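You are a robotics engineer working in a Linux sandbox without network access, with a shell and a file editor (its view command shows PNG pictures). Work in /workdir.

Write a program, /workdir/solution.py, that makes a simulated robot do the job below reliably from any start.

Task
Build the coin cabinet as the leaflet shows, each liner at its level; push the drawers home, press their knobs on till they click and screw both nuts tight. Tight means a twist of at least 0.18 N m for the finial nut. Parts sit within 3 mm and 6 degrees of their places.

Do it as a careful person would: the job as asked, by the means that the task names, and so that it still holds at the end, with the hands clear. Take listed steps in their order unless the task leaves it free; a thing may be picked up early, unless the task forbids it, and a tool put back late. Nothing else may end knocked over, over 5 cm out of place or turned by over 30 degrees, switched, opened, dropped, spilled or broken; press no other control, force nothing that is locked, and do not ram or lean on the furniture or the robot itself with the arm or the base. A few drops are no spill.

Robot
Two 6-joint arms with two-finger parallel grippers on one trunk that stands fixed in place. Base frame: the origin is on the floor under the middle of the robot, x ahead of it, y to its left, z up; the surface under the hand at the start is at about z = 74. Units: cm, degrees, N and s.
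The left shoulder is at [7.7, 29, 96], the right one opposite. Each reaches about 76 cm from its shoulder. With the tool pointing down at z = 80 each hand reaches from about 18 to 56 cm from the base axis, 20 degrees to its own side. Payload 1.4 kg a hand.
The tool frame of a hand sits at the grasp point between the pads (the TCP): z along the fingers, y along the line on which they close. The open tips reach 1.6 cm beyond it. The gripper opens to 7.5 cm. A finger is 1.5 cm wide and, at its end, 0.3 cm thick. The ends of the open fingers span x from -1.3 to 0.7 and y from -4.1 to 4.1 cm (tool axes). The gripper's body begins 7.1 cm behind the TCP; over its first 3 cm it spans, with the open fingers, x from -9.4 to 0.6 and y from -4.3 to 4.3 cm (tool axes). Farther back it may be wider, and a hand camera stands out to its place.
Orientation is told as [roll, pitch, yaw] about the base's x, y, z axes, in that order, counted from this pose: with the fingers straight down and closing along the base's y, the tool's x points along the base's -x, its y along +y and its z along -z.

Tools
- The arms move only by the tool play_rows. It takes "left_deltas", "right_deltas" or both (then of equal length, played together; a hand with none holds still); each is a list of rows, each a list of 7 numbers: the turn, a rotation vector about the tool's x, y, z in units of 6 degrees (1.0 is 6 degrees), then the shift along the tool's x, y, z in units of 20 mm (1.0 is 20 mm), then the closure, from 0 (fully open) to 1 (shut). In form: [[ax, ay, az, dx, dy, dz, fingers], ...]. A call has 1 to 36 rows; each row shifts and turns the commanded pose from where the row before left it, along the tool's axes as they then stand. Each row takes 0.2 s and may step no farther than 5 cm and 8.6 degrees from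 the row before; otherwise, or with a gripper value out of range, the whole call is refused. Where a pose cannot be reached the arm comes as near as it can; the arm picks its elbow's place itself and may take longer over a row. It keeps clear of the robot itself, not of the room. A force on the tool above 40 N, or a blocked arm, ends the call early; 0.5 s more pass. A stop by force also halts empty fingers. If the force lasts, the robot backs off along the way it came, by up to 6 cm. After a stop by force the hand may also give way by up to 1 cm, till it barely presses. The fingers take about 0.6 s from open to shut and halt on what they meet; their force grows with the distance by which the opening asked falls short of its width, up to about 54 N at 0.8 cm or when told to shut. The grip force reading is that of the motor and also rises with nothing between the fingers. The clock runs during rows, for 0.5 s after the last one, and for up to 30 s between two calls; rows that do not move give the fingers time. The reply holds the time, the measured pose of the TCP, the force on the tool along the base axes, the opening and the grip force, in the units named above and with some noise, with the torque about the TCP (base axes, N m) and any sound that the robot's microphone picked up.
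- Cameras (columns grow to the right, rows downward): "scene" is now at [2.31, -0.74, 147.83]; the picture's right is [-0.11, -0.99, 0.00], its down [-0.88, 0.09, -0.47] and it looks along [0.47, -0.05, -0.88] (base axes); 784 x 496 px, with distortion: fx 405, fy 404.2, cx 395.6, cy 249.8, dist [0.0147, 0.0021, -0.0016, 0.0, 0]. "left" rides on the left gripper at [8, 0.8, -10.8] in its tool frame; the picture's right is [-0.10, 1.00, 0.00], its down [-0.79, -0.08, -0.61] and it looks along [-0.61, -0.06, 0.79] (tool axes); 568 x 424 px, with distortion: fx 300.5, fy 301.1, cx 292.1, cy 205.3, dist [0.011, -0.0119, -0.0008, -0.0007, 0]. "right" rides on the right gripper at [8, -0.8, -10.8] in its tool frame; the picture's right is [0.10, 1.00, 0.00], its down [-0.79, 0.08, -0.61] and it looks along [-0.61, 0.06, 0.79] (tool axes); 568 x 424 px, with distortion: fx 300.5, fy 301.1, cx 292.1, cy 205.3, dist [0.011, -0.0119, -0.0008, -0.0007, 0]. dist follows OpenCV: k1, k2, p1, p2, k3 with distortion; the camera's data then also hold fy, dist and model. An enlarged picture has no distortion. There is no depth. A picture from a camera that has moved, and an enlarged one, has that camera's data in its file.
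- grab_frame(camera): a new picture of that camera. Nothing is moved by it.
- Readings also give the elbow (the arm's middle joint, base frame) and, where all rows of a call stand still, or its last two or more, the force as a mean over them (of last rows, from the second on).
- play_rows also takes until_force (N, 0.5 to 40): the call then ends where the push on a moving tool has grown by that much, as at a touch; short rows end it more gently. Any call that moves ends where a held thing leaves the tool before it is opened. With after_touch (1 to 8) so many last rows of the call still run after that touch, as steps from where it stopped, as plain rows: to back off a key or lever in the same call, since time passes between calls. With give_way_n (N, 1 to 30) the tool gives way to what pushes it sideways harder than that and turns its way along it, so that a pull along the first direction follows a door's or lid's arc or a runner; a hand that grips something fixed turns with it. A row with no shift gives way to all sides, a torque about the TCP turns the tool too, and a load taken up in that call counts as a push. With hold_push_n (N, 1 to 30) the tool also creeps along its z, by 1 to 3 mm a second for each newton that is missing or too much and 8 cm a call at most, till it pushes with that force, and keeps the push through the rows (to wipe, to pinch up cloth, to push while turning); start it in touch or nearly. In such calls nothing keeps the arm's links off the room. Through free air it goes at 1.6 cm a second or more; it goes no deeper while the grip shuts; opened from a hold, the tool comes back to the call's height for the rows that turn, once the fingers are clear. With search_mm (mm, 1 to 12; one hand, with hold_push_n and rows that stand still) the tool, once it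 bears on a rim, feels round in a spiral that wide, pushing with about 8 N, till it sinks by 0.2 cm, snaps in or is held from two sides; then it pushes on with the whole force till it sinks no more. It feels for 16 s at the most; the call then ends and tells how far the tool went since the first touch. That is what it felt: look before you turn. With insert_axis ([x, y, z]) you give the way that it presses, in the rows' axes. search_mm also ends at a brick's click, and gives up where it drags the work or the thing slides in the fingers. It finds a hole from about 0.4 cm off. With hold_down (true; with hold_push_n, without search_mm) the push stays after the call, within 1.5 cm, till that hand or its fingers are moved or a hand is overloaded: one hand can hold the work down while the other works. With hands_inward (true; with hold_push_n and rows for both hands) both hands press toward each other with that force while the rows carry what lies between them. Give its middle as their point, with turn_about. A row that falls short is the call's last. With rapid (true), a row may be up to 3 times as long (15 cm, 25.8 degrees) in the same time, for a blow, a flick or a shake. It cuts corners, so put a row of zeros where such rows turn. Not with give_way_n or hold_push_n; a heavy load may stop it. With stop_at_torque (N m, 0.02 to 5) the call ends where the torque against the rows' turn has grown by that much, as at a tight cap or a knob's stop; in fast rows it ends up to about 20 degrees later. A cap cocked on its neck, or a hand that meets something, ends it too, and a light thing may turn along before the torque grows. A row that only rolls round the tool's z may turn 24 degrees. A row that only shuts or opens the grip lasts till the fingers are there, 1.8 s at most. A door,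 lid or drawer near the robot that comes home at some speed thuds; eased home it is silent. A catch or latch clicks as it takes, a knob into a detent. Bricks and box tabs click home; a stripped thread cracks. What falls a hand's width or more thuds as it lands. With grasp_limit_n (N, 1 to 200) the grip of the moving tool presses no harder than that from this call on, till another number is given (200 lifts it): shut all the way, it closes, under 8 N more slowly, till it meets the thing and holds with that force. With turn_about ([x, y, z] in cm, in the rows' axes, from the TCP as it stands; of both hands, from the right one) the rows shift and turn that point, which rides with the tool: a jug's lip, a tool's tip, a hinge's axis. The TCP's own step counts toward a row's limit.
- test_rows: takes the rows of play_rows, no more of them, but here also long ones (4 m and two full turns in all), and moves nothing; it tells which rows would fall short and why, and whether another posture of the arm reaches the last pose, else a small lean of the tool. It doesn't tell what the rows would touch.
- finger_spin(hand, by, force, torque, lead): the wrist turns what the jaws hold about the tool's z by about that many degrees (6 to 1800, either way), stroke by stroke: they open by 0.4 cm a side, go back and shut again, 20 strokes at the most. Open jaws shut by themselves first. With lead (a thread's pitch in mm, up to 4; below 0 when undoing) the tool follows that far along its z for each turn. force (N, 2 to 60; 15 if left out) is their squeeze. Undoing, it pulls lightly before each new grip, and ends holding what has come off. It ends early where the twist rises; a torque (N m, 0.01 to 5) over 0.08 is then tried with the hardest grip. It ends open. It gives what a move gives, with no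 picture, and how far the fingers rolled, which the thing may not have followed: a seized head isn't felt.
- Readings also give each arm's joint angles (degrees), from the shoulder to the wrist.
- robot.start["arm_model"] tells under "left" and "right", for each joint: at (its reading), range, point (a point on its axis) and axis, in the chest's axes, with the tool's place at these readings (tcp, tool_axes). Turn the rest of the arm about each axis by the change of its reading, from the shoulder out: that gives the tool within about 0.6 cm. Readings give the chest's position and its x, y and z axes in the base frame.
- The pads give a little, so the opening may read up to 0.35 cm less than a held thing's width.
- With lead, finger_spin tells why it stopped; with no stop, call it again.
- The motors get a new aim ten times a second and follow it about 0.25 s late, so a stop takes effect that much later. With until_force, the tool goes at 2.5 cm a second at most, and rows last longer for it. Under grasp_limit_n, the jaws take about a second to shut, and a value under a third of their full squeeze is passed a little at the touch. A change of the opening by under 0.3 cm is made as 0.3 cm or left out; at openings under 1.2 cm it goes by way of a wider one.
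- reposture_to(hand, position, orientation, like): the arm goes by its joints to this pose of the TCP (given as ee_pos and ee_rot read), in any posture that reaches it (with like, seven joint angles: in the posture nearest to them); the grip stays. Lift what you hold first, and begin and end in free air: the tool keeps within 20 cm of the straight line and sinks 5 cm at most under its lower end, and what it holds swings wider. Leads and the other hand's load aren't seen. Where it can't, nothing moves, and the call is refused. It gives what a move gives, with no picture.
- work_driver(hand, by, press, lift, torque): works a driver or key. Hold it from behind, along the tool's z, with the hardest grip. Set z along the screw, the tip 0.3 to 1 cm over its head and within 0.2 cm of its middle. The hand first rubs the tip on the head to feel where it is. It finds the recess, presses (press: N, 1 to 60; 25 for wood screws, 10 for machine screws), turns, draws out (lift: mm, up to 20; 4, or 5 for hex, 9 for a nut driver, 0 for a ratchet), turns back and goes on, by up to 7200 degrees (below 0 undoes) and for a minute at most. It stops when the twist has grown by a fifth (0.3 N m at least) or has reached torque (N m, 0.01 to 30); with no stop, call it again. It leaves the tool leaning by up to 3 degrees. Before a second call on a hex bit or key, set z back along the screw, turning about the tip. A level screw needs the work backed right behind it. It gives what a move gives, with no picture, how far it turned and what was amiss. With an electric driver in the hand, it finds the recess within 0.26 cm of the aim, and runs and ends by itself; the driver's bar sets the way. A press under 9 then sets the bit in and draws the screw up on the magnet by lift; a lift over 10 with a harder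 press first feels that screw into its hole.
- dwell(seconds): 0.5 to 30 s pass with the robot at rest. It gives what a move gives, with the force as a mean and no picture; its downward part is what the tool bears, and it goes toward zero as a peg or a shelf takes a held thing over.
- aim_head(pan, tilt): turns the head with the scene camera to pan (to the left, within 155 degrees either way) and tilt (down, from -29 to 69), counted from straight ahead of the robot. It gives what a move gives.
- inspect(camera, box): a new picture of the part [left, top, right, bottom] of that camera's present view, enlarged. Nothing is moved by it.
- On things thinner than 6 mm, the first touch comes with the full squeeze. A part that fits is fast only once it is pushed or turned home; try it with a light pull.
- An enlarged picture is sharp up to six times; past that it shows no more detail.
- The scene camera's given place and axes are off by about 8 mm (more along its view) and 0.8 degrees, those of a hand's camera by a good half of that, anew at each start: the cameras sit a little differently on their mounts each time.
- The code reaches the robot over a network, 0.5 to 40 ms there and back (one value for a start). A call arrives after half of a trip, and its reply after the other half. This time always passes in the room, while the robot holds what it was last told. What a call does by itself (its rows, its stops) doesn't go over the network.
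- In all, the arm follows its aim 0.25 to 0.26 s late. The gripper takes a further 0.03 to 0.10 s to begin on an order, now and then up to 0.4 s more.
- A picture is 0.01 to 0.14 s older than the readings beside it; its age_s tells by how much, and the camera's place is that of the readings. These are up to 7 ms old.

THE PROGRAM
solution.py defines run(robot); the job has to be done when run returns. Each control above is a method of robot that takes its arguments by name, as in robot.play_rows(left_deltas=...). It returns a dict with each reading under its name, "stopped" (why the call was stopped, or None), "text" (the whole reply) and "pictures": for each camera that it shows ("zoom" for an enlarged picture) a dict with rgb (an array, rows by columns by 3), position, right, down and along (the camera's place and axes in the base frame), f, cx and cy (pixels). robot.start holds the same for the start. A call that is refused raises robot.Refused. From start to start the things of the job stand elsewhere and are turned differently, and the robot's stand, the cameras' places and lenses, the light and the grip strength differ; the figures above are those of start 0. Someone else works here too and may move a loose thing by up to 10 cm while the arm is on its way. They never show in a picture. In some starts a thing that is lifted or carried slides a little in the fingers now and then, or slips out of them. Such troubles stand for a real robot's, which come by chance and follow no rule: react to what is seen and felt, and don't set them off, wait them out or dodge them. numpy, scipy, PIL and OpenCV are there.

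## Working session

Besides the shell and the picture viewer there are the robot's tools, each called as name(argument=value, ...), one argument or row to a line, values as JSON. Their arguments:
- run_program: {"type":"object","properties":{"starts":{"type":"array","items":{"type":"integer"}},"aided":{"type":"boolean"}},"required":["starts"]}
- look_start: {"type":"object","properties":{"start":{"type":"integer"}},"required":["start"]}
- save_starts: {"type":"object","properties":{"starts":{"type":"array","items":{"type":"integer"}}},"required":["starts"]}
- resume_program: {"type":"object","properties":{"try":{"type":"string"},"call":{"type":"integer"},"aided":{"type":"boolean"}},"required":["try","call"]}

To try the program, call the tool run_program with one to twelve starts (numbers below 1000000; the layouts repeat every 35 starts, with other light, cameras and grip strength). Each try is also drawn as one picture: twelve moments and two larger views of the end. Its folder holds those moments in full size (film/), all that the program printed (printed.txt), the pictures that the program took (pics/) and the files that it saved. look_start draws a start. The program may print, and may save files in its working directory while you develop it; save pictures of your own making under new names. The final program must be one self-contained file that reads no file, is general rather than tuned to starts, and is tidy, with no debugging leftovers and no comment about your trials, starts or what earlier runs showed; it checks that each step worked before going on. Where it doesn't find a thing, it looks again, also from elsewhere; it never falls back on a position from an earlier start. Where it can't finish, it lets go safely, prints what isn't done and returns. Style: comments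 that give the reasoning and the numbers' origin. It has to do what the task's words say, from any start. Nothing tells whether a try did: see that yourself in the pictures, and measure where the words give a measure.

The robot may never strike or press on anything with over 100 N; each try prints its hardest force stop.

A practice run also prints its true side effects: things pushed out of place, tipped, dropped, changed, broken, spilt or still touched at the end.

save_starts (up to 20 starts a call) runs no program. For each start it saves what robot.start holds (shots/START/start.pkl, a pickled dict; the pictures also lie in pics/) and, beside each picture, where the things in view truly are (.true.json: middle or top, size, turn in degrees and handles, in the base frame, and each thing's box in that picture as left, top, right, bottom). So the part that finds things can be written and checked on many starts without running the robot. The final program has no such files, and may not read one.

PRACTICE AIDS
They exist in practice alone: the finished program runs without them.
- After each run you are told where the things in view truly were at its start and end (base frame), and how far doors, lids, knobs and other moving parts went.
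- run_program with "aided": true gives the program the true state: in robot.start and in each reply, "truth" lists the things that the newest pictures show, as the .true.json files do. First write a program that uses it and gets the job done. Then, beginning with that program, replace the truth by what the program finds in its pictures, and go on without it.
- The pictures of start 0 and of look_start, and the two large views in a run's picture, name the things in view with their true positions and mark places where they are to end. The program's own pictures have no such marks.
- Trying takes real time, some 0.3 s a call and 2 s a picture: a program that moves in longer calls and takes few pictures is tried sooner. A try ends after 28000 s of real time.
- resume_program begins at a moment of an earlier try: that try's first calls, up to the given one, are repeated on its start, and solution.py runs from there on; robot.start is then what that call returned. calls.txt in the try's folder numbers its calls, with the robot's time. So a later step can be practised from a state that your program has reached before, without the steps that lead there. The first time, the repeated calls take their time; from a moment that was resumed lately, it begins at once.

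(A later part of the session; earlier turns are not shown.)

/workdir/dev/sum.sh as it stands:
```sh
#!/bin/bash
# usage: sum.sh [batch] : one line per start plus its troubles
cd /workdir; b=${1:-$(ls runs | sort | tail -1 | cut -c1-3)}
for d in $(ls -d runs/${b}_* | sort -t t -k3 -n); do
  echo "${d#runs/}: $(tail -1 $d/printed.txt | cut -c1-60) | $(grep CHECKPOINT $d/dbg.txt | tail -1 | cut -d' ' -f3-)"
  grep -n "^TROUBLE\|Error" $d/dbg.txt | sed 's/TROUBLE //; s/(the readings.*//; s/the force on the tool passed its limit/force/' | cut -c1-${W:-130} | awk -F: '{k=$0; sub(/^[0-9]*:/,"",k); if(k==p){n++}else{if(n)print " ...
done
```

run_program(
  starts=[54,55,56,57,59,60,62,63,65,66,69,70],
)

```text
start 54: the program ran to its end; ended at 2525 s after 1901 calls; force stops 0; side effects: none; picture: runs/052_start54/film.png
truly, at the start (base frame, cm): cabinet plinth middle [46.3, 15.1, 82.0], turned -99.0 degrees; cabinet side middle [48.2, 51.0, 80.8], turned -180.0 degrees; cabinet side middle [48.2, 33.0, 80.8], turned -180.0 degrees; cabinet back middle [53.7, 42.0, 80.5], turned -90.0 degrees; coin drawer middle [27.3, 49.5, 75.9], turned -90.0 degrees; dime liner middle [37.1, -4.7, 75.7], turned -90.0 degrees; coin drawer middle [27.3, 34.5, 75.9], turned -90.0 degrees; cent liner middle [24.6, 1.7, 75.7], turned -148.0 degrees; coin drawer middle [39.7, 49.5, 75.9], turned -90.0 degrees; nickel liner middle [37.1, -17.7, 75.7], turned -90.0 degrees; coin drawer middle [39.7, 34.5, 75.9], turned -90.0 degrees; quarter liner middle [24.1, -17.6, 75.7], turned -54.0 degrees; cabinet top middle [49.3, -7.3, 76.8], turned -90.0 degrees; name board middle [53.7, -24.0, 76.8], turned -90.0 degrees; drawer knob middle [24.5, -27.7, 76.1],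 turned -90.0 degrees; drawer knob middle [29.7, -27.7, 76.1], turned -90.0 degrees
truly, at the end (base frame, cm): cabinet plinth middle [44.9, 14.0, 82.0], turned -101.0 degrees; cabinet side middle [46.1, 20.2, 81.4], turned -101.0 degrees; cabinet side middle [43.8, 7.9, 81.4], turned 79.0 degrees; cabinet back middle [49.6, 13.2, 81.5], turned 79.0 degrees; coin drawer middle [44.2, 14.2, 79.9], turned -100.0 degrees; dime liner middle [44.4, 14.1, 77.1], turned 80.0 degrees; coin drawer middle [44.2, 14.1, 76.9], turned -101.0 degrees; cent liner middle [44.4, 14.2, 80.1], turned -100.0 degrees; coin drawer middle [44.3, 14.2, 85.5], turned -101.0 degrees; nickel liner middle [44.5, 14.1, 82.9], turned -101.0 degrees; coin drawer middle [44.3, 14.2, 82.7], turned -101.0 degrees; cabinet top middle [45.0, 14.0, 88.6], turned -101.0 degrees; name board middle [49.7, 13.1, 89.7], turned -101.0 degrees; drawer knob middle [39.0, 15.1, 77.0], turned -101.0 degrees; drawer knob middle [38.9, 15.2, 80.0], turned 80.0 degrees; drawer knob middle [39.0, 15.2, 82.8], turned 79.0 degrees
knob 3: row 1 steps farther than a row can; nothing moved
knob 3: the knob 1 does not go in
all done

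start 55: the program ran to its end; ended at 2345 s after 1662 calls; force stops 0; side effects: none; picture: runs/052_start55/film.png
truly, at the start (base frame, cm): cabinet plinth middle [43.2, 3.9, 82.0], turned -89.0 degrees; cabinet side middle [48.1, 40.8, 80.8], turned -179.0 degrees; cabinet side middle [48.6, 22.8, 80.8], turned -179.0 degrees; cabinet back middle [53.8, 31.9, 80.5], turned -89.0 degrees; coin drawer middle [27.2, 38.8, 75.9], turned -89.0 degrees; dime liner middle [37.1, -14.7, 75.7], turned -90.0 degrees; coin drawer middle [27.6, 23.8, 75.9], turned -89.0 degrees; cent liner middle [24.0, -13.2, 75.7], turned 127.0 degrees; coin drawer middle [39.6, 39.1, 75.9], turned -89.0 degrees; nickel liner middle [37.1, -27.7, 75.7], turned -90.0 degrees; coin drawer middle [40.0, 24.1, 75.9], turned -89.0 degrees; quarter liner middle [26.3, -27.7, 75.7], turned -90.0 degrees; cabinet top middle [49.3, -17.3, 76.8], turned -90.0 degrees; name board middle [53.7, -34.0, 76.8], turned -90.0 degrees; drawer knob middle [26.7, -35.7, 75.7], turned 32.0 degrees; drawer knob middle [50.5, -28.2, 75.7], turned -102.0 degrees
truly, at the end (base frame, cm): cabinet plinth middle [44.2, 4.0, 82.0], turned -98.0 degrees; cabinet side middle [45.1, 10.2, 81.4], turned -98.0 degrees; cabinet side middle [43.4, -2.3, 81.4], turned 82.0 degrees; coin drawer middle [43.6, 4.1, 79.9], turned -98.0 degrees; coin drawer middle [43.6, 4.0, 76.9], turned -98.0 degrees; coin drawer middle [43.5, 4.0, 85.5], turned -98.0 degrees; coin drawer middle [43.6, 4.1, 82.7], turned -98.0 degrees; cabinet top middle [44.2, 3.9, 88.6], turned -98.0 degrees; name board middle [48.9, 3.2, 89.7], turned -98.0 degrees; drawer knob middle [38.3, 4.7, 77.0], turned -98.0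 degrees; drawer knob middle [38.3, 4.8, 80.0], turned 82.0 degrees; drawer knob middle [38.3, 4.8, 82.8], turned -98.0 degrees; drawer knob middle [38.3, 4.7, 85.6], turned -98.0 degrees; finial nut middle [45.1, 10.4, 89.7], turned -92.0 degrees; finial nut middle [43.4, -2.5, 89.7], turned -61.0 degrees; drawer parts board middle [38.5, 31.8, 75.6], turned -89.0 degrees
all done

start 56: the program ran to its end; ended at 891 s after 705 calls; force stops 0; side effects: none; picture: runs/052_start56/film.png
truly, at the start (base frame, cm): cabinet plinth middle [54.8, -6.9, 82.0], turned -86.0 degrees; cabinet side middle [58.2, 13.0, 80.8], turned -180.0 degrees; cabinet back middle [63.7, 22.0, 80.5], turned -90.0 degrees; coin drawer middle [37.3, 29.5, 75.9], turned -90.0 degrees; dime liner middle [47.1, -24.7, 75.7], turned -90.0 degrees; coin drawer middle [37.3, 14.5, 75.9], turned -90.0 degrees; cent liner middle [36.3, -24.7, 75.7], turned -90.0 degrees; coin drawer middle [49.7, 29.5, 75.9], turned -90.0 degrees; nickel liner middle [47.1, -37.7, 75.7], turned -90.0 degrees; coin drawer middle [49.7, 14.5, 75.9], turned -90.0 degrees; quarter liner middle [36.3, -37.7, 75.7], turned -90.0 degrees; cabinet top middle [59.3, -27.3, 76.8], turned -90.0 degrees; name board middle [63.7, -44.0, 76.8], turned -90.0 degrees; drawer knob middle [34.5, -47.7, 76.1], turned -90.0 degrees; drawer knob middle [49.6, -45.1, 75.7], turned 42.0 degrees; drawer knob middle [53.5, -50.0, 75.7], turned 20.0 degrees
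truly, at the end (base frame, cm): cabinet plinth middle [43.5, -6.5, 82.0], turned -99.0 degrees; cabinet side middle [44.5, -0.3, 81.4], turned -98.0 degrees; cabinet side middle [42.6, -12.7, 81.4], turned 81.0 degrees; cabinet back middle [48.3, -7.3, 81.5], turned -99.0 degrees; coin drawer middle [42.9, -6.4, 79.9], turned -99.0 degrees; coin drawer middle [42.9, -6.4, 76.9], turned -99.0 degrees; cent liner middle [43.0, -6.4, 80.1], turned 81.0 degrees; coin drawer middle [49.8, 29.8, 75.9], turned -89.0 degrees; nickel liner middle [38.8, 6.3, 76.3], turned -143.0 degrees; coin drawer middle [50.0, 14.7, 75.9], turned -89.0 degrees; quarter liner middle [36.3, -37.7, 75.7], turned -90.0 degrees; cabinet top middle [59.3, -27.3, 76.8], turned -90.0 degrees; name board middle [63.7, -44.0, 76.8], turned -90.0 degrees; drawer knob middle [34.5, -47.7, 76.1], turned -90.0 degrees; drawer knob middle [49.6, -45.1, 75.7], turned 42.0 degrees; drawer knob middle [53.5, -50.0, 75.7], turned 20.0 degrees
liner 3: the right arm fell short in row 17 (row 17: the arm would meet the other arm; short by 1.8 cm and 1.0 degrees)
liner 3: the right arm fell short in row 17 (row 17: the arm would meet the other arm; short by 1.6 cm and 1.0 degrees)
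liner 3: the left arm fell short in row 10 (row 10: the arm would meet the other arm; short by 1.5 cm and 8.0 degrees)
liner 3: the left arm fell short in row 6 (row 6: the arm would meet the other arm; short by 0.8 cm and 4.0 degrees)
liner 3: the left arm fell short in row 4 (row 4: the arm would meet the other arm; short by 0.6 cm and 3.0 degrees)
liner 3: the left arm fell short in row 4 (row 4: the arm would meet the other arm; short by 1.2 cm and 6.0 degrees)
liner 3: the left arm fell short in row 5 (row 5: the arm would meet the other arm; short by 1.5 cm and 7.0 degrees)
liner 3: the left arm fell short in row 3 (row 3: the arm would meet the other arm; short by 0.7 cm and 3.0 degrees)
liner 3: the left arm fell short in row 3 (row 3: the arm would meet the other arm; short by 0.5 cm and 2.0 degrees)
liner 3: the left arm fell short in row 3 (row 3: the arm would meet the other arm; short by 1.1 cm and 5.0 degrees)
not done: liner 3
tidying up: the left arm fell short in row 4 (row 4: the arm would meet the other arm; short by 1.5 cm and 7.0 degrees)

start 57: the program ran to its end; ended at 2251 s after 1625 calls; force stops 0; side effects: none; picture: runs/052_start57/film.png
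truly, at the start (base frame, cm): cabinet plinth middle [47.2, -1.9, 82.0], turned -97.0 degrees; cabinet side middle [48.3, 36.1, 80.8], turned 179.0 degrees; cabinet side middle [47.9, 18.1, 80.8], turned 179.0 degrees; cabinet back middle [53.5, 27.0, 80.5], turned -91.0 degrees; coin drawer middle [27.3, 35.1, 75.9], turned -91.0 degrees; dime liner middle [37.1, -19.7, 75.7], turned -90.0 degrees; coin drawer middle [26.9, 20.1, 75.9], turned -91.0 degrees; cent liner middle [24.4, -17.6, 75.7], turned -57.0 degrees; coin drawer middle [39.7, 34.8, 75.9], turned -91.0 degrees; nickel liner middle [37.1, -32.7, 75.7], turned -90.0 degrees; coin drawer middle [39.3, 19.8, 75.9], turned -91.0 degrees; quarter liner middle [24.5, -34.2, 75.7], turned -105.0 degrees; cabinet top middle [49.3, -22.3, 76.8], turned -90.0 degrees; name board middle [53.7, -39.0, 76.8], turned -90.0 degrees; drawer knob middle [24.5, -42.7, 76.1], turned -90.0 degrees; drawer knob middle [23.8, -51.6, 74.9], turned 62.0 degrees
truly, at the end (base frame, cm): cabinet plinth middle [44.6, -1.2, 82.0], turned -100.0 degrees; cabinet side middle [45.7, 5.0, 81.4], turned -100.0 degrees; cabinet side middle [43.5, -7.3, 81.4], turned 80.0 degrees; coin drawer middle [43.9, -1.0, 79.9], turned -100.0 degrees; coin drawer middle [44.0, -1.1, 76.9], turned -100.0 degrees; coin drawer middle [44.0, -1.0, 85.5], turned -100.0 degrees; coin drawer middle [43.8, -1.0, 82.7], turned -100.0 degrees; cabinet top middle [44.6, -1.1, 88.6], turned -100.0 degrees; name board middle [49.3, -1.9, 89.7], turned -100.0 degrees; drawer knob middle [38.7, -0.1, 77.0], turned -100.0 degrees; drawer knob middle [38.7, -0.1, 85.6], turned 80.0 degrees; drawer knob middle [38.6, -0.1, 82.8], turned 80.0 degrees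; drawer knob middle [38.7, -0.1, 80.0], turned 80.0 degrees; finial nut middle [45.7, 5.2, 89.7], turned 108.0 degrees; finial nut middle [43.5, -7.6, 89.7], turned -37.0 degrees; drawer parts board middle [37.2, 27.3, 75.6], turned -91.0 degrees
all done

start 59: the program ran to its end; ended at 2295 s after 1684 calls; force stops 0; side effects: none; picture: runs/052_start59/film.png
truly, at the start (base frame, cm): cabinet plinth middle [45.0, 14.5, 82.0], turned -21.0 degrees; cabinet side middle [48.2, 51.0, 80.8], turned -180.0 degrees; cabinet side middle [48.2, 33.0, 80.8], turned -180.0 degrees; cabinet back middle [53.7, 42.0, 80.5], turned -90.0 degrees; coin drawer middle [27.3, 49.5, 75.9], turned -90.0 degrees; dime liner middle [35.9, -4.6, 75.7], turned -87.0 degrees; coin drawer middle [27.3, 34.5, 75.9], turned -90.0 degrees; cent liner middle [23.5, 1.6, 75.6], turned 41.0 degrees; coin drawer middle [39.7, 49.5, 75.9], turned -90.0 degrees; nickel liner middle [36.7, -17.6, 75.7], turned -87.0 degrees; coin drawer middle [39.7, 34.5, 75.9], turned -90.0 degrees; quarter liner middle [25.9, -18.3, 75.7], turned -87.0 degrees; cabinet top middle [48.3, -6.5, 76.8], turned -87.0 degrees; name board middle [53.7, -22.9, 76.8], turned -87.0 degrees; drawer knob middle [45.0, -24.1, 75.7], turned 92.0 degrees; drawer knob middle [29.9, -28.0, 76.1], turned -87.0 degrees
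truly, at the end (base frame, cm): cabinet plinth middle [45.2, 13.9, 82.0], turned -96.0 degrees; cabinet side middle [45.9, 20.2, 81.4], turned -96.0 degrees; cabinet side middle [44.6, 7.7, 81.4], turned 84.0 degrees; cabinet back middle [50.0, 13.4, 81.5], turned 84.0 degrees; coin drawer middle [44.6, 14.0, 79.9], turned -96.0 degrees; dime liner middle [44.6, 14.0, 77.1], turned 84.0 degrees; coin drawer middle [44.5, 14.0, 76.9], turned -96.0 degrees; cent liner middle [44.7, 14.0, 80.1], turned 84.0 degrees; coin drawer middle [44.6, 14.1, 85.5], turned -96.0 degrees; nickel liner middle [44.7, 14.1, 82.9], turned -96.0 degrees; coin drawer middle [44.6, 14.1, 82.7], turned -96.0 degrees; cabinet top middle [45.2, 14.0, 88.6], turned -96.0 degrees; name board middle [50.0, 13.5, 89.7], turned -96.0 degrees; drawer knob middle [39.3, 14.6, 82.8], turned -96.0 degrees; drawer knob middle [39.3, 14.6, 80.0], turned 84.0 degrees; drawer knob middle [39.3, 14.6, 85.6], turned -96.0 degrees
knob 3: the right arm cannot reach there
all done

start 60: the program ran to its end; ended at 2245 s after 1628 calls; force stops 0; side effects: none; picture: runs/052_start60/film.png
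truly, at the start (base frame, cm): cabinet plinth middle [55.4, 9.0, 82.0], turned -105.0 degrees; cabinet side middle [58.2, 46.0, 80.8], turned 180.0 degrees; cabinet side middle [58.2, 28.0, 80.8], turned -180.0 degrees; cabinet back middle [63.7, 37.0, 80.5], turned -90.0 degrees; coin drawer middle [37.3, 44.5, 75.9], turned -90.0 degrees; dime liner middle [47.1, -9.7, 75.7], turned -90.0 degrees; coin drawer middle [37.3, 29.5, 75.9], turned -90.0 degrees; cent liner middle [34.8, -3.7, 75.7], turned -23.0 degrees; coin drawer middle [49.7, 44.5, 75.9], turned -90.0 degrees; nickel liner middle [47.1, -22.7, 75.7], turned -90.0 degrees; coin drawer middle [49.7, 29.5, 75.9], turned -90.0 degrees; quarter liner middle [36.3, -22.7, 75.7], turned -90.0 degrees; cabinet top middle [59.3, -12.3, 76.8], turned -90.0 degrees; name board middle [63.7, -29.0, 76.8], turned -90.0 degrees; drawer knob middle [36.5, -33.0, 75.7], turned 21.0 degrees; drawer knob middle [39.7, -32.7, 76.1], turned -90.0 degrees
truly, at the end (base frame, cm): cabinet plinth middle [43.6, 9.0, 82.0], turned -98.0 degrees; cabinet side middle [44.5, 15.2, 81.4], turned -98.0 degrees; cabinet side middle [42.7, 2.8, 81.4], turned 82.0 degrees; coin drawer middle [43.0, 9.1, 79.9], turned -98.0 degrees; coin drawer middle [42.9, 9.1, 76.9], turned -98.0 degrees; coin drawer middle [43.0, 9.1, 85.5], turned -98.0 degrees; coin drawer middle [42.9, 9.1, 82.7], turned -98.0 degrees; cabinet top middle [43.5, 8.9, 88.6], turned -98.0 degrees; name board middle [48.3, 8.2, 89.7], turned -98.0 degrees; drawer knob middle [37.7, 9.9, 85.6], turned 82.0 degrees; drawer knob middle [37.6, 9.9, 77.0], turned 82.0 degrees; drawer knob middle [37.7, 9.8, 80.0], turned 82.0 degrees; drawer knob middle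 [37.6, 9.8, 82.8], turned 82.0 degrees; finial nut middle [44.5, 15.4, 89.7], turned -78.0 degrees; finial nut middle [42.7, 2.5, 89.7], turned -79.0 degrees
right tray back: the right arm stopped in row 4 (right hand): the held thing left the tool; the commanded pose is now the measured one
all done

start 62: the program ran to its end; ended at 2181 s after 1586 calls; force stops 0; side effects: none; picture: runs/052_start62/film.png
truly, at the start (base frame, cm): cabinet plinth middle [43.6, 9.3, 82.0], turned -113.0 degrees; cabinet side middle [48.2, 46.0, 80.8], turned -180.0 degrees; cabinet side middle [48.2, 28.0, 80.8], turned -180.0 degrees; cabinet back middle [53.7, 37.0, 80.5], turned -90.0 degrees; coin drawer middle [27.3, 44.5, 75.9], turned -90.0 degrees; dime liner middle [37.1, -9.7, 75.7], turned -90.0 degrees; coin drawer middle [27.3, 29.5, 75.9], turned -90.0 degrees; cent liner middle [26.3, -9.7, 75.7], turned -90.0 degrees; coin drawer middle [39.7, 44.5, 75.9], turned -90.0 degrees; nickel liner middle [37.1, -22.7, 75.7], turned -90.0 degrees; coin drawer middle [39.7, 29.5, 75.9], turned -90.0 degrees; quarter liner middle [26.3, -22.7, 75.7], turned -90.0 degrees; cabinet top middle [49.3, -12.3, 76.8], turned -90.0 degrees; name board middle [53.7, -29.0, 76.8], turned -90.0 degrees; drawer knob middle [24.5, -32.7, 76.1], turned -90.0 degrees; drawer knob middle [29.7, -32.7, 76.1], turned -90.0 degrees
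truly, at the end (base frame, cm): cabinet plinth middle [45.0, 8.4, 82.0], turned -99.0 degrees; cabinet side middle [46.1, 14.6, 81.4], turned -99.0 degrees; cabinet side middle [44.0, 2.2, 81.4], turned 81.0 degrees; coin drawer middle [44.4, 8.5, 79.9], turned -99.0 degrees; coin drawer middle [44.4, 8.5, 76.9], turned -99.0 degrees; coin drawer middle [44.4, 8.4, 85.5], turned -100.0 degrees; coin drawer middle [44.4, 8.5, 82.7], turned -99.0 degrees; cabinet top middle [44.9, 8.4, 88.6], turned -99.0 degrees; name board middle [49.6, 7.6, 89.7], turned -100.0 degrees; drawer knob middle [39.1, 9.4, 80.0], turned -99.0 degrees; drawer knob middle [39.1, 9.4, 77.0], turned -99.0 degrees; drawer knob middle [39.1, 9.3, 85.6], turned -100.0 degrees; drawer knob middle [39.1, 9.4, 82.8], turned -100.0 degrees; finial nut middle [46.1, 14.8, 89.7], turned 85.0 degrees; finial nut middle [43.9, 2.0, 89.7], turned -135.0 degrees; drawer parts board middle [38.5, 37.0, 75.6], turned -90.0 degrees
drawer 2: the left arm stopped in row 5 (left hand): the held thing left the tool; the commanded pose is now the measured one
all done

start 63: the program ran to its end; ended at 2561 s after 1839 calls; force stops 0; side effects: none; picture: runs/052_start63/film.png
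truly, at the start (base frame, cm): cabinet plinth middle [49.0, 0.0, 82.0], turned 22.0 degrees; cabinet side middle [53.2, 36.0, 80.8], turned 180.0 degrees; cabinet side middle [53.2, 18.0, 80.8], turned -180.0 degrees; cabinet back middle [58.7, 27.0, 80.5], turned -90.0 degrees; coin drawer middle [32.3, 34.5, 75.9], turned -90.0 degrees; dime liner middle [42.1, -19.7, 75.7], turned -90.0 degrees; coin drawer middle [32.3, 19.5, 75.9], turned -90.0 degrees; cent liner middle [29.2, -17.1, 75.7], turned 134.0 degrees; coin drawer middle [44.7, 34.5, 75.9], turned -90.0 degrees; nickel liner middle [42.1, -32.7, 75.7], turned -90.0 degrees; coin drawer middle [44.7, 19.5, 75.9], turned -90.0 degrees; quarter liner middle [31.3, -32.7, 75.7], turned -90.0 degrees; cabinet top middle [54.3, -22.3, 76.8], turned -90.0 degrees; name board middle [58.7, -39.0, 76.8], turned -90.0 degrees; drawer knob middle [29.5, -42.7, 76.1], turned -90.0 degrees; drawer knob middle [44.4, -40.2, 75.7], turned 49.0 degrees
truly, at the end (base frame, cm): cabinet plinth middle [43.6, -1.5, 82.0], turned -100.0 degrees; cabinet side middle [44.7, 4.7, 81.4], turned -100.0 degrees; cabinet side middle [42.6, -7.7, 81.4], turned 80.0 degrees; cabinet back middle [48.4, -2.3, 81.5], turned -100.0 degrees; coin drawer middle [43.0, -1.4, 79.9], turned -100.0 degrees; dime liner middle [43.1, -1.4, 77.1], turned -100.0 degrees; coin drawer middle [42.9, -1.4, 76.9], turned -100.0 degrees; cent liner middle [43.1, -1.5, 80.1], turned -100.0 degrees; coin drawer middle [43.0, -1.4, 85.5], turned -100.0 degrees; nickel liner middle [43.1, -1.4, 82.9], turned -100.0 degrees; coin drawer middle [43.0, -1.4, 82.7], turned -100.0 degrees; cabinet top middle [43.6, -1.4, 88.6], turned -99.0 degrees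; name board middle [48.3, -2.3, 89.7], turned -99.0 degrees; drawer knob middle [37.7, -0.5, 77.0], turned -100.0 degrees; drawer knob middle [37.7, -0.5, 85.6], turned 80.0 degrees; drawer knob middle [37.7, -0.5, 82.8], turned -100.0 degrees
push 1: the drawer 1 is not seen
liner 3: the blue liner is not where or as it was
knob 2: the knob 3 is not where or as it was
knob 3: the knob 3 is not where or as it was
board: the right arm cannot reach there
all done

start 65: the program ran to its end; ended at 835 s after 658 calls; force stops 0; side effects: none; picture: runs/052_start65/film.png
truly, at the start (base frame, cm): cabinet plinth middle [49.8, 15.6, 82.0], turned -94.0 degrees; cabinet side middle [53.2, 51.0, 80.8], turned -180.0 degrees; cabinet side middle [53.2, 33.0, 80.8], turned -180.0 degrees; cabinet back middle [58.7, 42.0, 80.5], turned -90.0 degrees; coin drawer middle [32.3, 49.5, 75.9], turned -90.0 degrees; dime liner middle [42.1, -4.7, 75.7], turned -90.0 degrees; coin drawer middle [32.3, 34.5, 75.9], turned -90.0 degrees; cent liner middle [29.1, -4.4, 75.7], turned -10.0 degrees; coin drawer middle [44.7, 49.5, 75.9], turned -90.0 degrees; nickel liner middle [42.1, -17.7, 75.7], turned -90.0 degrees; coin drawer middle [44.7, 34.5, 75.9], turned -90.0 degrees; quarter liner middle [27.9, -20.7, 75.7], turned 90.0 degrees; cabinet top middle [54.3, -7.3, 76.8], turned -90.0 degrees; name board middle [58.7, -24.0, 76.8], turned -90.0 degrees; drawer knob middle [37.1, -27.3, 75.7], turned -139.0 degrees; drawer knob middle [43.0, -25.7, 75.7], turned 49.0 degrees
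truly, at the end (base frame, cm): cabinet plinth middle [43.8, 14.5, 82.0], turned -101.0 degrees; cabinet side middle [45.0, 20.6, 81.4], turned -101.0 degrees; cabinet side middle [42.6, 8.3, 81.4], turned 78.0 degrees; cabinet back middle [48.6, 13.5, 81.5], turned 79.0 degrees; coin drawer middle [32.7, 50.0, 75.9], turned -92.0 degrees; dime liner middle [32.8, 16.5, 75.3], turned 79.0 degrees; coin drawer middle [32.6, 16.5, 75.1], turned -101.0 degrees; cent liner middle [29.1, -4.4, 75.7], turned -10.0 degrees; coin drawer middle [45.1, 49.5, 75.9], turned -92.0 degrees; nickel liner middle [42.1, -17.7, 75.7], turned -90.0 degrees; coin drawer middle [44.4, 34.4, 75.9], turned -92.0 degrees; quarter liner middle [27.9, -20.7, 75.7], turned 90.0 degrees; cabinet top middle [54.3, -7.3, 76.8], turned -90.0 degrees; name board middle [58.7, -24.0, 76.8], turned -90.0 degrees; drawer knob middle [37.1, -27.3, 75.7], turned -139.0 degrees; drawer knob middle [43.0, -25.7, 75.7], turned 50.0 degrees
drawer 1: the drawer 1 or its place is not seen
drawer 1: the drawer 1 or its place is not seen
drawer 1: the drawer 1 or its place is not seen
drawer 1: the drawer 1 or its place is not seen
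drawer 1: the drawer 1 or its place is not seen
drawer 1: the drawer 1 or its place is not seen
drawer 1: the drawer 1 or its place is not seen
drawer 1: the drawer 1 or its place is not seen
drawer 1: the drawer 1 or its place is not seen
drawer 1: the drawer 1 or its place is not seen
not done: drawer 1

start 66: the program ran to its end; ended at 2228 s after 1568 calls; force stops 0; side effects: none; picture: runs/052_start66/film.png
truly, at the start (base frame, cm): cabinet plinth middle [49.1, 8.5, 82.0], turned 176.0 degrees; cabinet side middle [52.9, 45.6, 80.8], turned 180.0 degrees; cabinet side middle [52.9, 27.6, 80.8], turned 180.0 degrees; cabinet back middle [58.3, 36.6, 80.5], turned -90.0 degrees; coin drawer middle [31.9, 44.2, 75.9], turned -90.0 degrees; dime liner middle [42.1, -9.7, 75.7], turned -90.0 degrees; coin drawer middle [31.9, 29.2, 75.9], turned -90.0 degrees; cent liner middle [31.3, -9.7, 75.7], turned -90.0 degrees; coin drawer middle [44.3, 44.2, 75.9], turned -90.0 degrees; nickel liner middle [42.1, -22.7, 75.7], turned -90.0 degrees; coin drawer middle [44.3, 29.2, 75.9], turned -90.0 degrees; quarter liner middle [31.3, -22.7, 75.7], turned -90.0 degrees; cabinet top middle [54.3, -12.3, 76.8], turned -90.0 degrees; name board middle [58.7, -29.0, 76.8], turned -90.0 degrees; drawer knob middle [29.5, -32.7, 76.1], turned -90.0 degrees; drawer knob middle [34.7, -32.7, 76.1], turned -90.0 degrees
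truly, at the end (base frame, cm): cabinet plinth middle [43.9, 8.8, 82.0], turned -96.0 degrees; cabinet side middle [44.5, 15.0, 81.4], turned -96.0 degrees; cabinet side middle [43.3, 2.5, 81.4], turned 84.0 degrees; cabinet back middle [48.7, 8.3, 81.5], turned 84.0 degrees; coin drawer middle [43.3, 8.8, 79.9], turned -95.0 degrees; coin drawer middle [43.3, 8.9, 76.9], turned -95.0 degrees; coin drawer middle [43.3, 8.9, 85.5], turned -95.0 degrees; coin drawer middle [43.3, 8.9, 82.7], turned -95.0 degrees; cabinet top middle [43.9, 8.8, 88.6], turned -96.0 degrees; name board middle [48.6, 8.4, 89.7], turned -96.0 degrees; drawer knob middle [38.0, 9.4, 77.0], turned 84.0 degrees; drawer knob middle [38.0, 9.4, 82.8], turned 84.0 degrees; drawer knob middle [38.0, 9.4, 85.6], turned -96.0 degrees; drawer knob middle [37.9, 9.3, 80.0], turned 84.0 degrees; finial nut middle [44.5, 15.3, 89.7], turned -25.0 degrees; finial nut middle [43.3, 2.3, 89.7], turned 100.0 degrees
all done

start 69: the program ran to its end; ended at 1821 s after 1323 calls; force stops 0; side effects: none; picture: runs/052_start69/film.png
truly, at the start (base frame, cm): cabinet plinth middle [54.2, 8.4, 82.0], turned -103.0 degrees; cabinet side middle [58.2, 46.0, 80.8], turned -180.0 degrees; cabinet side middle [58.2, 28.0, 80.8], turned -180.0 degrees; cabinet back middle [63.7, 37.0, 80.5], turned -90.0 degrees; coin drawer middle [37.3, 44.5, 75.9], turned -90.0 degrees; dime liner middle [47.1, -9.7, 75.7], turned -90.0 degrees; coin drawer middle [37.3, 29.5, 75.9], turned -90.0 degrees; cent liner middle [36.3, -9.7, 75.7], turned -90.0 degrees; coin drawer middle [49.7, 44.5, 75.9], turned -90.0 degrees; nickel liner middle [47.1, -22.7, 75.7], turned -90.0 degrees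; coin drawer middle [49.7, 29.5, 75.9], turned -90.0 degrees; quarter liner middle [36.3, -22.7, 75.7], turned -90.0 degrees; cabinet top middle [59.3, -12.3, 76.8], turned -90.0 degrees; name board middle [63.7, -29.0, 76.8], turned -90.0 degrees; drawer knob middle [34.5, -32.7, 76.1], turned -90.0 degrees; drawer knob middle [39.7, -32.7, 76.1], turned -90.0 degrees
truly, at the end (base frame, cm): cabinet plinth middle [43.6, 7.4, 82.0], turned -86.0 degrees; cabinet side middle [43.3, 13.7, 81.4], turned -86.0 degrees; cabinet side middle [44.1, 1.2, 81.4], turned 94.0 degrees; cabinet back middle [48.5, 7.8, 81.5], turned 94.0 degrees; coin drawer middle [42.9, 7.4, 79.9], turned -87.0 degrees; dime liner middle [43.0, 7.4, 77.1], turned -85.0 degrees; coin drawer middle [42.9, 7.3, 76.9], turned -86.0 degrees; coin drawer middle [32.1, -35.2, 76.2], turned 143.0 degrees; nickel liner middle [43.0, 7.5, 82.9], turned -87.0 degrees; coin drawer middle [42.9, 7.4, 82.7], turned -87.0 degrees; quarter liner middle [40.2, -11.0, 75.7], turned 65.0 degrees; cabinet top middle [59.3, -12.3, 76.8], turned -90.0 degrees; name board middle [63.7, -29.0, 76.8], turned -90.0 degrees; drawer knob middle [37.6, 6.9, 77.0], turned -86.0 degrees; drawer knob middle [37.6, 7.1, 80.0], turned 93.0 degrees; drawer knob middle [42.0, -29.5, 75.7], turned -165.0 degrees
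knob 4: the right arm cannot reach there
knob 4: the cabinet is not seen
knob 4: the cabinet is not seen
knob 4: the cabinet is not seen
knob 4: the cabinet is not seen
knob 4: the cabinet is not seen
knob 4: the cabinet is not seen
knob 4: the cabinet is not seen
knob 4: the cabinet is not seen
knob 4: the cabinet is not seen
not done: knob 4
tidying up: the right arm fell short in row 1 (row 1: the arm would meet the robot's body; short by 0.4 cm and 0.0 degrees)

start 70: the program ran to its end; ended at 1641 s after 1277 calls; force stops 1, the hardest at 40 N; side effects: none; picture: runs/052_start70/film.png
truly, at the start (base frame, cm): cabinet plinth middle [51.1, -2.7, 82.0], turned -92.0 degrees; cabinet side middle [52.9, 35.8, 80.8], turned 179.0 degrees; cabinet side middle [52.6, 17.8, 80.8], turned 179.0 degrees; cabinet back middle [58.2, 26.7, 80.5], turned -91.0 degrees; coin drawer middle [31.9, 34.6, 75.9], turned -91.0 degrees; dime liner middle [42.1, -19.7, 75.7], turned -90.0 degrees; coin drawer middle [31.7, 19.6, 75.9], turned -91.0 degrees; cent liner middle [28.6, -13.6, 75.7], turned -116.0 degrees; coin drawer middle [44.3, 34.4, 75.9], turned -91.0 degrees; nickel liner middle [42.1, -32.7, 75.7], turned -90.0 degrees; coin drawer middle [44.1, 19.4, 75.9], turned -91.0 degrees; quarter liner middle [31.3, -32.7, 75.7], turned -90.0 degrees; cabinet top middle [54.3, -22.3, 76.8], turned -90.0 degrees; name board middle [58.7, -39.0, 76.8], turned -90.0 degrees; drawer knob middle [30.6, -45.1, 75.7], turned -134.0 degrees; drawer knob middle [34.7, -42.7, 76.1], turned -90.0 degrees
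truly, at the end (base frame, cm): cabinet plinth middle [43.4, -1.3, 82.0], turned -98.0 degrees; cabinet side middle [44.3, 4.9, 81.4], turned -98.0 degrees; cabinet side middle [42.6, -7.5, 81.4], turned 83.0 degrees; cabinet back middle [48.2, -1.9, 81.5], turned -98.0 degrees; coin drawer middle [42.6, -1.2, 79.9], turned -98.0 degrees; dime liner middle [35.6, -0.1, 76.7], turned -98.0 degrees; coin drawer middle [35.5, -0.1, 76.6], turned -98.0 degrees; coin drawer middle [42.6, -1.2, 85.5], turned -97.0 degrees; coin drawer middle [42.6, -1.2, 82.7], turned -98.0 degrees; quarter liner middle [42.7, -1.2, 85.7], turned -96.0 degrees; cabinet top middle [54.3, -22.3, 76.8], turned -90.0 degrees; name board middle [58.7, -39.0, 76.8], turned -90.0 degrees; drawer knob middle [30.8, -45.2, 75.7], turned -44.0 degrees; drawer knob middle [27.5, -0.8, 74.9], turned -178.0 degrees; drawer knob middle [37.3, -27.4, 75.7], turned 45.0 degrees; drawer knob middle [56.8, -49.9, 74.9], turned 120.0 degrees
knob 1: row 1 steps farther than a row can; nothing moved
knob 1: the knob 3 is not where or as it was
knob 1: the knob 4 or its place is not seen
knob 1: the right arm stopped in row 4 (right hand): the force on the tool passed its limit at 40 N (the readings are from after the stop); the commanded pose is now the measured one
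knob 1: there is no place to change the grip on the knob 4
knob 1: there is no place to change the grip on the knob 4
knob 1: there is no place to change the grip on the knob 4
knob 1: there is no place to change the grip on the knob 4
knob 1: there is no place to change the grip on the knob 4
knob 1: there is no place to change the grip on the knob 4
not done: knob 1
```

```bash
cd /workdir; W=110 dev/sum.sh 052
```

```text
052_start54: all done | end call 1897 real 3378 t 2518.0
   980:knob 3 row 1 steps farther than a row can; nothing moved Traceback (most recent call last):
   1249:knob 3 the knob 1 does not go in 
052_start55: all done | end call 1659 real 3155 t 2337.2
052_start56: tidying up: the left arm fell short in row 4 (row 4: the arm | end call 695 real 1215 t 871.3
   672:liner 3 the right arm fell short in row 17 (row 17: the arm would meet the other arm; short by 1.8 cm and 
   690:liner 3 the right arm fell short in row 17 (row 17: the arm would meet the other arm; short by 1.6 cm and 
   694:liner 3 the left arm fell short in row 10 (row 10: the arm would meet the other arm; short by 1.5 cm and 8
   697:liner 3 the left arm fell short in row 6 (row 6: the arm would meet the other arm; short by 0.8 cm and 4.0
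   700:liner 3 the left arm fell short in row 4 (row 4: the arm would meet the other arm; short by 0.6 cm and 3.0
   703:liner 3 the left arm fell short in row 4 (row 4: the arm would meet the other arm; short by 1.2 cm and 6.0
   707:liner 3 the left arm fell short in row 5 (row 5: the arm would meet the other arm; short by 1.5 cm and 7.0
   710:liner 3 the left arm fell short in row 3 (row 3: the arm would meet the other arm; short by 0.7 cm and 3.0
   713:liner 3 the left arm fell short in row 3 (row 3: the arm would meet the other arm; short by 0.5 cm and 2.0
   716:liner 3 the left arm fell short in row 3 (row 3: the arm would meet the other arm; short by 1.1 cm and 5.0
052_start57: all done | end call 1622 real 3062 t 2239.9
052_start59: all done | end call 1681 real 3207 t 2286.1
   1028:knob 3 the right arm cannot reach there 
052_start60: all done | end call 1625 real 3003 t 2235.4
   1416:right tray back the right arm stopped in row 4 (right hand): the held thing left the tool; the commanded 
052_start62: all done | end call 1583 real 2966 t 2173.0
   532:drawer 2 the left arm stopped in row 5 (left hand): the held thing left the tool; the commanded pose is no
052_start63: all done | end call 1835 real 3367 t 2551.2
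   491:push 1 the drawer 1 is not seen 
   660:liner 3 the blue liner is not where or as it was 
   1027:knob 2 the knob 3 is not where or as it was 
   1158:knob 3 the knob 3 is not where or as it was 
   1580:board the right arm cannot reach there 
052_start65: not done: drawer 1 | end call 650 real 1536 t 807.4
   476:drawer 1 the drawer 1 or its place is not seen 
     +9
052_start66: all done | end call 1565 real 3016 t 2219.1
052_start69: tidying up: the right arm fell short in row 1 (row 1: the ar | end call 1314 real 3122 t 1770.3
   1132:knob 4 the right arm cannot reach there 
   1247:knob 4 the cabinet is not seen 
     +8
052_start70: not done: knob 1 | end call 1268 real 2771 t 1614.0
   945:knob 1 row 1 steps farther than a row can; nothing moved Traceback (most recent call last):
   1159:knob 1 the knob 3 is not where or as it was 
   1362:knob 1 the knob 4 or its place is not seen 
   1518:knob 1 the right arm stopped in row 4 (right hand): force at 40 N 
   1526:knob 1 there is no place to change the grip on the knob 4 
     +5
```

```bash
cd /workdir; A=1 W=200 dev/l 052_start56 655 700 | grep -v "spot \|brass\| step "; echo; A=1 W=200 dev/l 052_start65 440 510 | grep -v "spot \|brass\| step "
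```

```text
657  look #65 c634 True [0.96] right [-0.01 -0.01 -0.05 0.05 0.08 -0.01] 
658       blue liner [ 0.03 -0.02 -0.11 0.08 -0.25 -0.21] 0.92/367 0.98/302 | 93 98 92 69 96 92 93
659  placed blue liner True off 0.11 [-0.06 0.08 0.03 -0.03 -0.21 0.04]
660 TAKE blue liner left score -0.2 tcp [0. 0. 2.45] z [ 0. 0. -1.] x [-0. 1. 0.] to (array([50.59, 14.65, 75.32]), 1)
661 travel right 2 legs to [ 25.04 -33.71 111.89] [-10. -30. 95. 80. 0. 0.] lag [ 0.29 0.03 0.18 -0.12 -0.74 0.48]
662 travel left 2 legs to [30.77 -6.26 79.79] [-59. 53. 70. 55. -4. 33.] lag [ 0.18 0.62 0.12 -0.92 0.18 0.68]
663  look #66 c639 True [0.97] left [ 0.06 -0.03 -0.01 -0.08 -0.1 0.15] 
664       blue liner [-0.02 0.07 0.05 0.02 0.21 0.06] 0.97/388 1.00/295 | 91 91 93 91 91 95
665  at grip, miss [-0.01 0.04 -0.02 -0.09 0.12 -0.12] opening 2.22
666  closed 0.41
667 PUT blue liner left [50.59 14.65 75.32] 0
668 travel left 2 legs to [50.57 14.55 80.74] [-23. 56. 63. 59. -3. 67.] lag [ 0.19 0.67 -0.35 -0.62 0.2 0.33]
669  watch right from [-19.74 -13.09 5.42] sine 0.70 [(0.72), (0.38)]
670       REPLY play_rows None {'right hand out of reach, approached as far as the arm can': 'row 17 (row 17: the arm would meet the other arm; short by 1.8 cm and 1.0 degrees)', 'the right forearm le
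671       REPLY play_rows None {'the right forearm leant on something, up to 9 N': ''}
672 TROUBLE liner 3 the right arm fell short in row 17 (row 17: the arm would meet the other arm; short by 1.8 cm and 1.0 degrees) 
673 travel right 1 legs to [ 25.39 -33.82 112.29] [-10. -30. 95. 80. 0. 0.] lag [-2.11 -1.16 1.67 -0.51 2.28 -0.25]
674 travel left 1 legs to [ 35.98 27.81 100.19] [-10. 9. 90. 80. -3. 60.] lag [ 0.41 0.02 0.4 -0.38 -0.05 -0.1 ]
686 PUT blue liner left [50.52 14.7 75.28] 0
687 travel left 1 legs to [50.47 14.6 80.68] [ -13. 48. 77. 53. -3. -103.] lag [ 0.1 0.87 -0.75 -0.33 0.36 -0.38]
688  watch right from [-22.46 -7.53 5.42] sine 0.68 [(0.22), (0.44)]
689       REPLY play_rows None {'right hand out of reach, approached as far as the arm can': 'row 17 (row 17: the arm would meet the other arm; short by 1.6 cm and 1.0 degrees)', 'the right forearm le
690 TROUBLE liner 3 the right arm fell short in row 17 (row 17: the arm would meet the other arm; short by 1.6 cm and 1.0 degrees) 
691 PUT blue liner left [31.11 -6.35 74. ] 0
692       REPLY play_rows None {'left hand out of reach, approached as far as the arm can': 'row 10 (row 10: the arm would meet the other arm; short by 1.5 cm and 8.0 degrees)', 'the left forearm lean
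693       REPLY play_rows None {'the left forearm leant on something, up to 5 N': ''}
694 TROUBLE liner 3 the left arm fell short in row 10 (row 10: the arm would meet the other arm; short by 1.5 cm and 8.0 degrees) 
695 PUT blue liner left [31.11 -6.35 74. ] 0
696       REPLY play_rows None {'left hand out of reach, approached as far as the arm can': 'row 6 (row 6: the arm would meet the other arm; short by 0.8 cm and 4.0 degrees)', 'the left forearm leant 
697 TROUBLE liner 3 the left arm fell short in row 6 (row 6: the arm would meet the other arm; short by 0.8 cm and 4.0 degrees) 
698 PUT blue liner left [31.11 -6.35 74. ] 0
699       REPLY play_rows None {'left hand out of reach, approached as far as the arm can': 'row 4 (row 4: the arm would meet the other arm; short by 0.6 cm and 3.0 degrees)', 'the left forearm leant 
700 TROUBLE liner 3 the left arm fell short in row 4 (row 4: the arm would meet the other arm; short by 0.6 cm and 3.0 degrees) 

440  look #43 c450 True [0.91] left [ 0.07 -0.08 -0.15 -0.51 -0.46 0.48] 
441       drawer 1 [-0.07 -0.04 0.08 0.03 -0.1 -0.04] 0.85/436 1.00/9 | 100 91 90 96 76
442  at grip, miss [-0.05 0.05 -0.05 -0.07 -0.11 0.02] opening 2.59
443  closed 0.72
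444 PUT drawer 1 left [38.85 14.98 76.17] 4.5
445 travel left 2 legs to [27.89 12.85 79. ] [-58. 55. 94. 70. 27. 35.] lag [-0.34 -0.07 0.37 0.53 0.16 -0.65]
446  look #44 c460 False [0.62, 0.62, 0.61] left [-0.02 -0.09 -0.12 -0.39 0.54 0.23] 
447       plinth [-0.07 0.03 0. 0. -0.01 -0.06] 0.96/64 0.16/22 
448       left side [-0.01 0.03 0. 0. -0.03 0.22] 0.00/0 0.58/262 
449       right side [-0.18 -0.03 -0. 0.2 -0.24 -0.07] 0.73/40 0.21/24 
450       drawer 1 [ 0.19 -0.05 -0.01 0.48 -0.16 0.24] 0.89/409 0.00/0 | 93 82 67 89 4 100
451  look #45 c460 False [0.61, 0.62, 0.61] left [-0.04 -0.08 -0.11 -0.34 0.58 0.22] 
452       plinth [-0.08 0.03 0.01 0.01 -0.08 -0.13] 0.93/63 0.17/23 
453       left side [-0.02 0.03 -0. 0.02 0.01 0.26] 0.00/0 0.58/262 
454       right side [-0.17 -0.04 0. 0.08 -0.31 -0.07] 0.74/40 0.22/25 
455       drawer 1 [ 0.21 -0.06 -0.03 0.58 -0.23 0.35] 0.89/410 0.00/0 | 93 81 65 89 4 100
456  look #46 c460 False [0.61, 0.54, 0.61] left [ 0.05 -0.05 -0.12 -0.19 0.62 -0.14] 
457       plinth [-0.05 0.02 0.01 0.02 -0.06 -0.09] 0.96/64 0.16/21 
458       left side [-0.04 0.03 -0. 0.01 -0.04 0.24] 0.00/0 0.58/263 
459       right side [-0.16 -0.03 0. 0.16 -0.21 0.04] 0.74/39 0.22/25 
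460       drawer 1 [ -1.18 -0.06 0.7 0.67 -20.12 0.26] 0.89/411 0.00/0 | 93 81 65 89 4 100
461  look #47 c460 False [0.62, 0.48, 0.61] left [-0.04 -0.08 -0.1 -0.35 0.61 0.22] 
462       plinth [-0.08 0.03 0.01 0.01 -0.07 -0.1 ] 0.94/63 0.16/22 
463       left side [-0.01 0.03 0. 0.02 0.01 0.24] 0.00/0 0.58/262 
464       right side [-0.17 -0.04 0. 0.05 -0.22 -0.08] 0.71/39 0.20/23 
465       drawer 1 [ 1.76 -0.06 -0.23 0.5 19.65 0.43] 0.89/410 0.00/0 | 93 81 67 89 4 100
466  look #48 c460 False [0.53, 0.51, 0.52] left [ 0.04 -0.04 -0.12 -0.17 0.61 -0.14] 
467       plinth [-0.06 0.03 0.01 0.01 -0.07 -0.05] 0.84/63 0.17/23 
468       left side [-0.02 0.02 -0. 0.03 -0. 0.22] 0.00/0 0.58/261 
469       right side [-0.15 -0.03 0. 0.18 -0.33 -0. ] 0.74/40 0.20/23 
470       drawer 1 [ -1.39 -0.06 2.13 1.08 -26.25 0.85] 0.64/242 0.00/0 | 25 81 62 90 4 100
471  look #49 c460 False [0.45, 0.45, 0.44] left [-0.03 -0.05 -0.17 -0.32 0.29 0.18] 
472       plinth [-0.02 0.04 0.01 -0. 0.01 -0.18] 0.48/95 0.18/24 
473       left side [-0.06 0.01 -0. 0.08 -0.13 0.31] 0.00/0 0.59/265 
474       right side [-0.08 -0.04 0.01 -0.19 0.05 0.12] 0.82/40 0.19/23 
475       drawer 1 [-0.13 0.04 0.06 1.39 2.08 0.65] 0.40/155 0.00/0 | 10 80 83 90 2 100
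476 TROUBLE drawer 1 the drawer 1 or its place is not seen 
477 travel left 2 legs to [36.15 27.7 99.7 ] [-30. 17. 99. 85. 40. 66.] lag [-0.04 -0.86 1. -0.11 1.09 0.25]
490 PUT drawer 1 left [38.79 15. 76.18] 4.5
491 travel left 2 legs to [27.51 13.63 79.02] [-58. 55. 94. 70. 27. 35.] lag [-0.25 0.73 -2.18 1.43 -0.56 -0.79]
492  look #50 c481 False [0.61, 0.61, 0.6] left [-0.06 -0.05 -0.06 -0.17 0.45 0.09] 
493       plinth [-0.02 0.03 0. -0. -0.01 -0.25] 0.86/87 0.24/33 
494       left side [-0. -0.01 -0. -0.17 -0.32 0.42] 0.80/4 0.54/228 
495       right side [-0.15 -0.02 -0.01 0.15 -0.21 0.09] 0.65/30 0.22/26 
496       drawer 1 [ 0.19 -0.05 -0.01 0.39 -0.15 0.25] 0.88/407 0.00/0 | 92 83 72 90 4 100
497  look #51 c481 False [0.6, 0.61, 0.6] left [-0.06 -0.04 -0.05 -0.15 0.46 0.08] 
498       plinth [-0.02 0.03 0. -0. -0.06 -0.26] 0.85/86 0.23/32 
499       left side [-0. -0.01 -0. -0.17 -0.28 0.43] 0.80/4 0.54/228 
500       right side [-0.15 -0.02 -0.01 0.12 -0.2 0.09] 0.62/29 0.23/27 
501       drawer 1 [ 0.2 -0.05 -0.02 0.49 -0.2 0.35] 0.89/409 0.00/0 | 92 83 72 90 4 100
502  look #52 c481 False [0.6, 0.53, 0.59] left [-0.09 -0.11 -0.09 -0.4 0.28 0.32] 
503       plinth [-0.03 0.01 0. -0.03 -0.05 0. ] 0.87/88 0.25/34 
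504       left side [ 0.04 0.01 0. -0.19 -0.12 0.22] 0.80/4 0.55/233 
505       right side [-0.16 -0.02 -0.01 0.01 -0.15 -0.05] 0.64/30 0.24/28 
506       drawer 1 [ -1.18 -0.05 0.7 0.58 -20.07 0.27] 0.89/408 0.00/0 | 93 83 62 90 4 100
507  look #53 c481 False [0.61, 0.41, 0.6] left [-0.09 -0.07 -0.02 -0.21 0.57 0.19] 
508       plinth [-0.05 0.03 0. -0.01 -0.05 -0.12] 0.85/86 0.24/33 
509       left side [ 0.03 0.01 0. -0.12 -0.11 0.24] 0.80/4 0.55/232 
510       right side [-0.15 -0.03 -0.01 0.05 -0.14 -0.01] 0.64/28 0.23/27 
```

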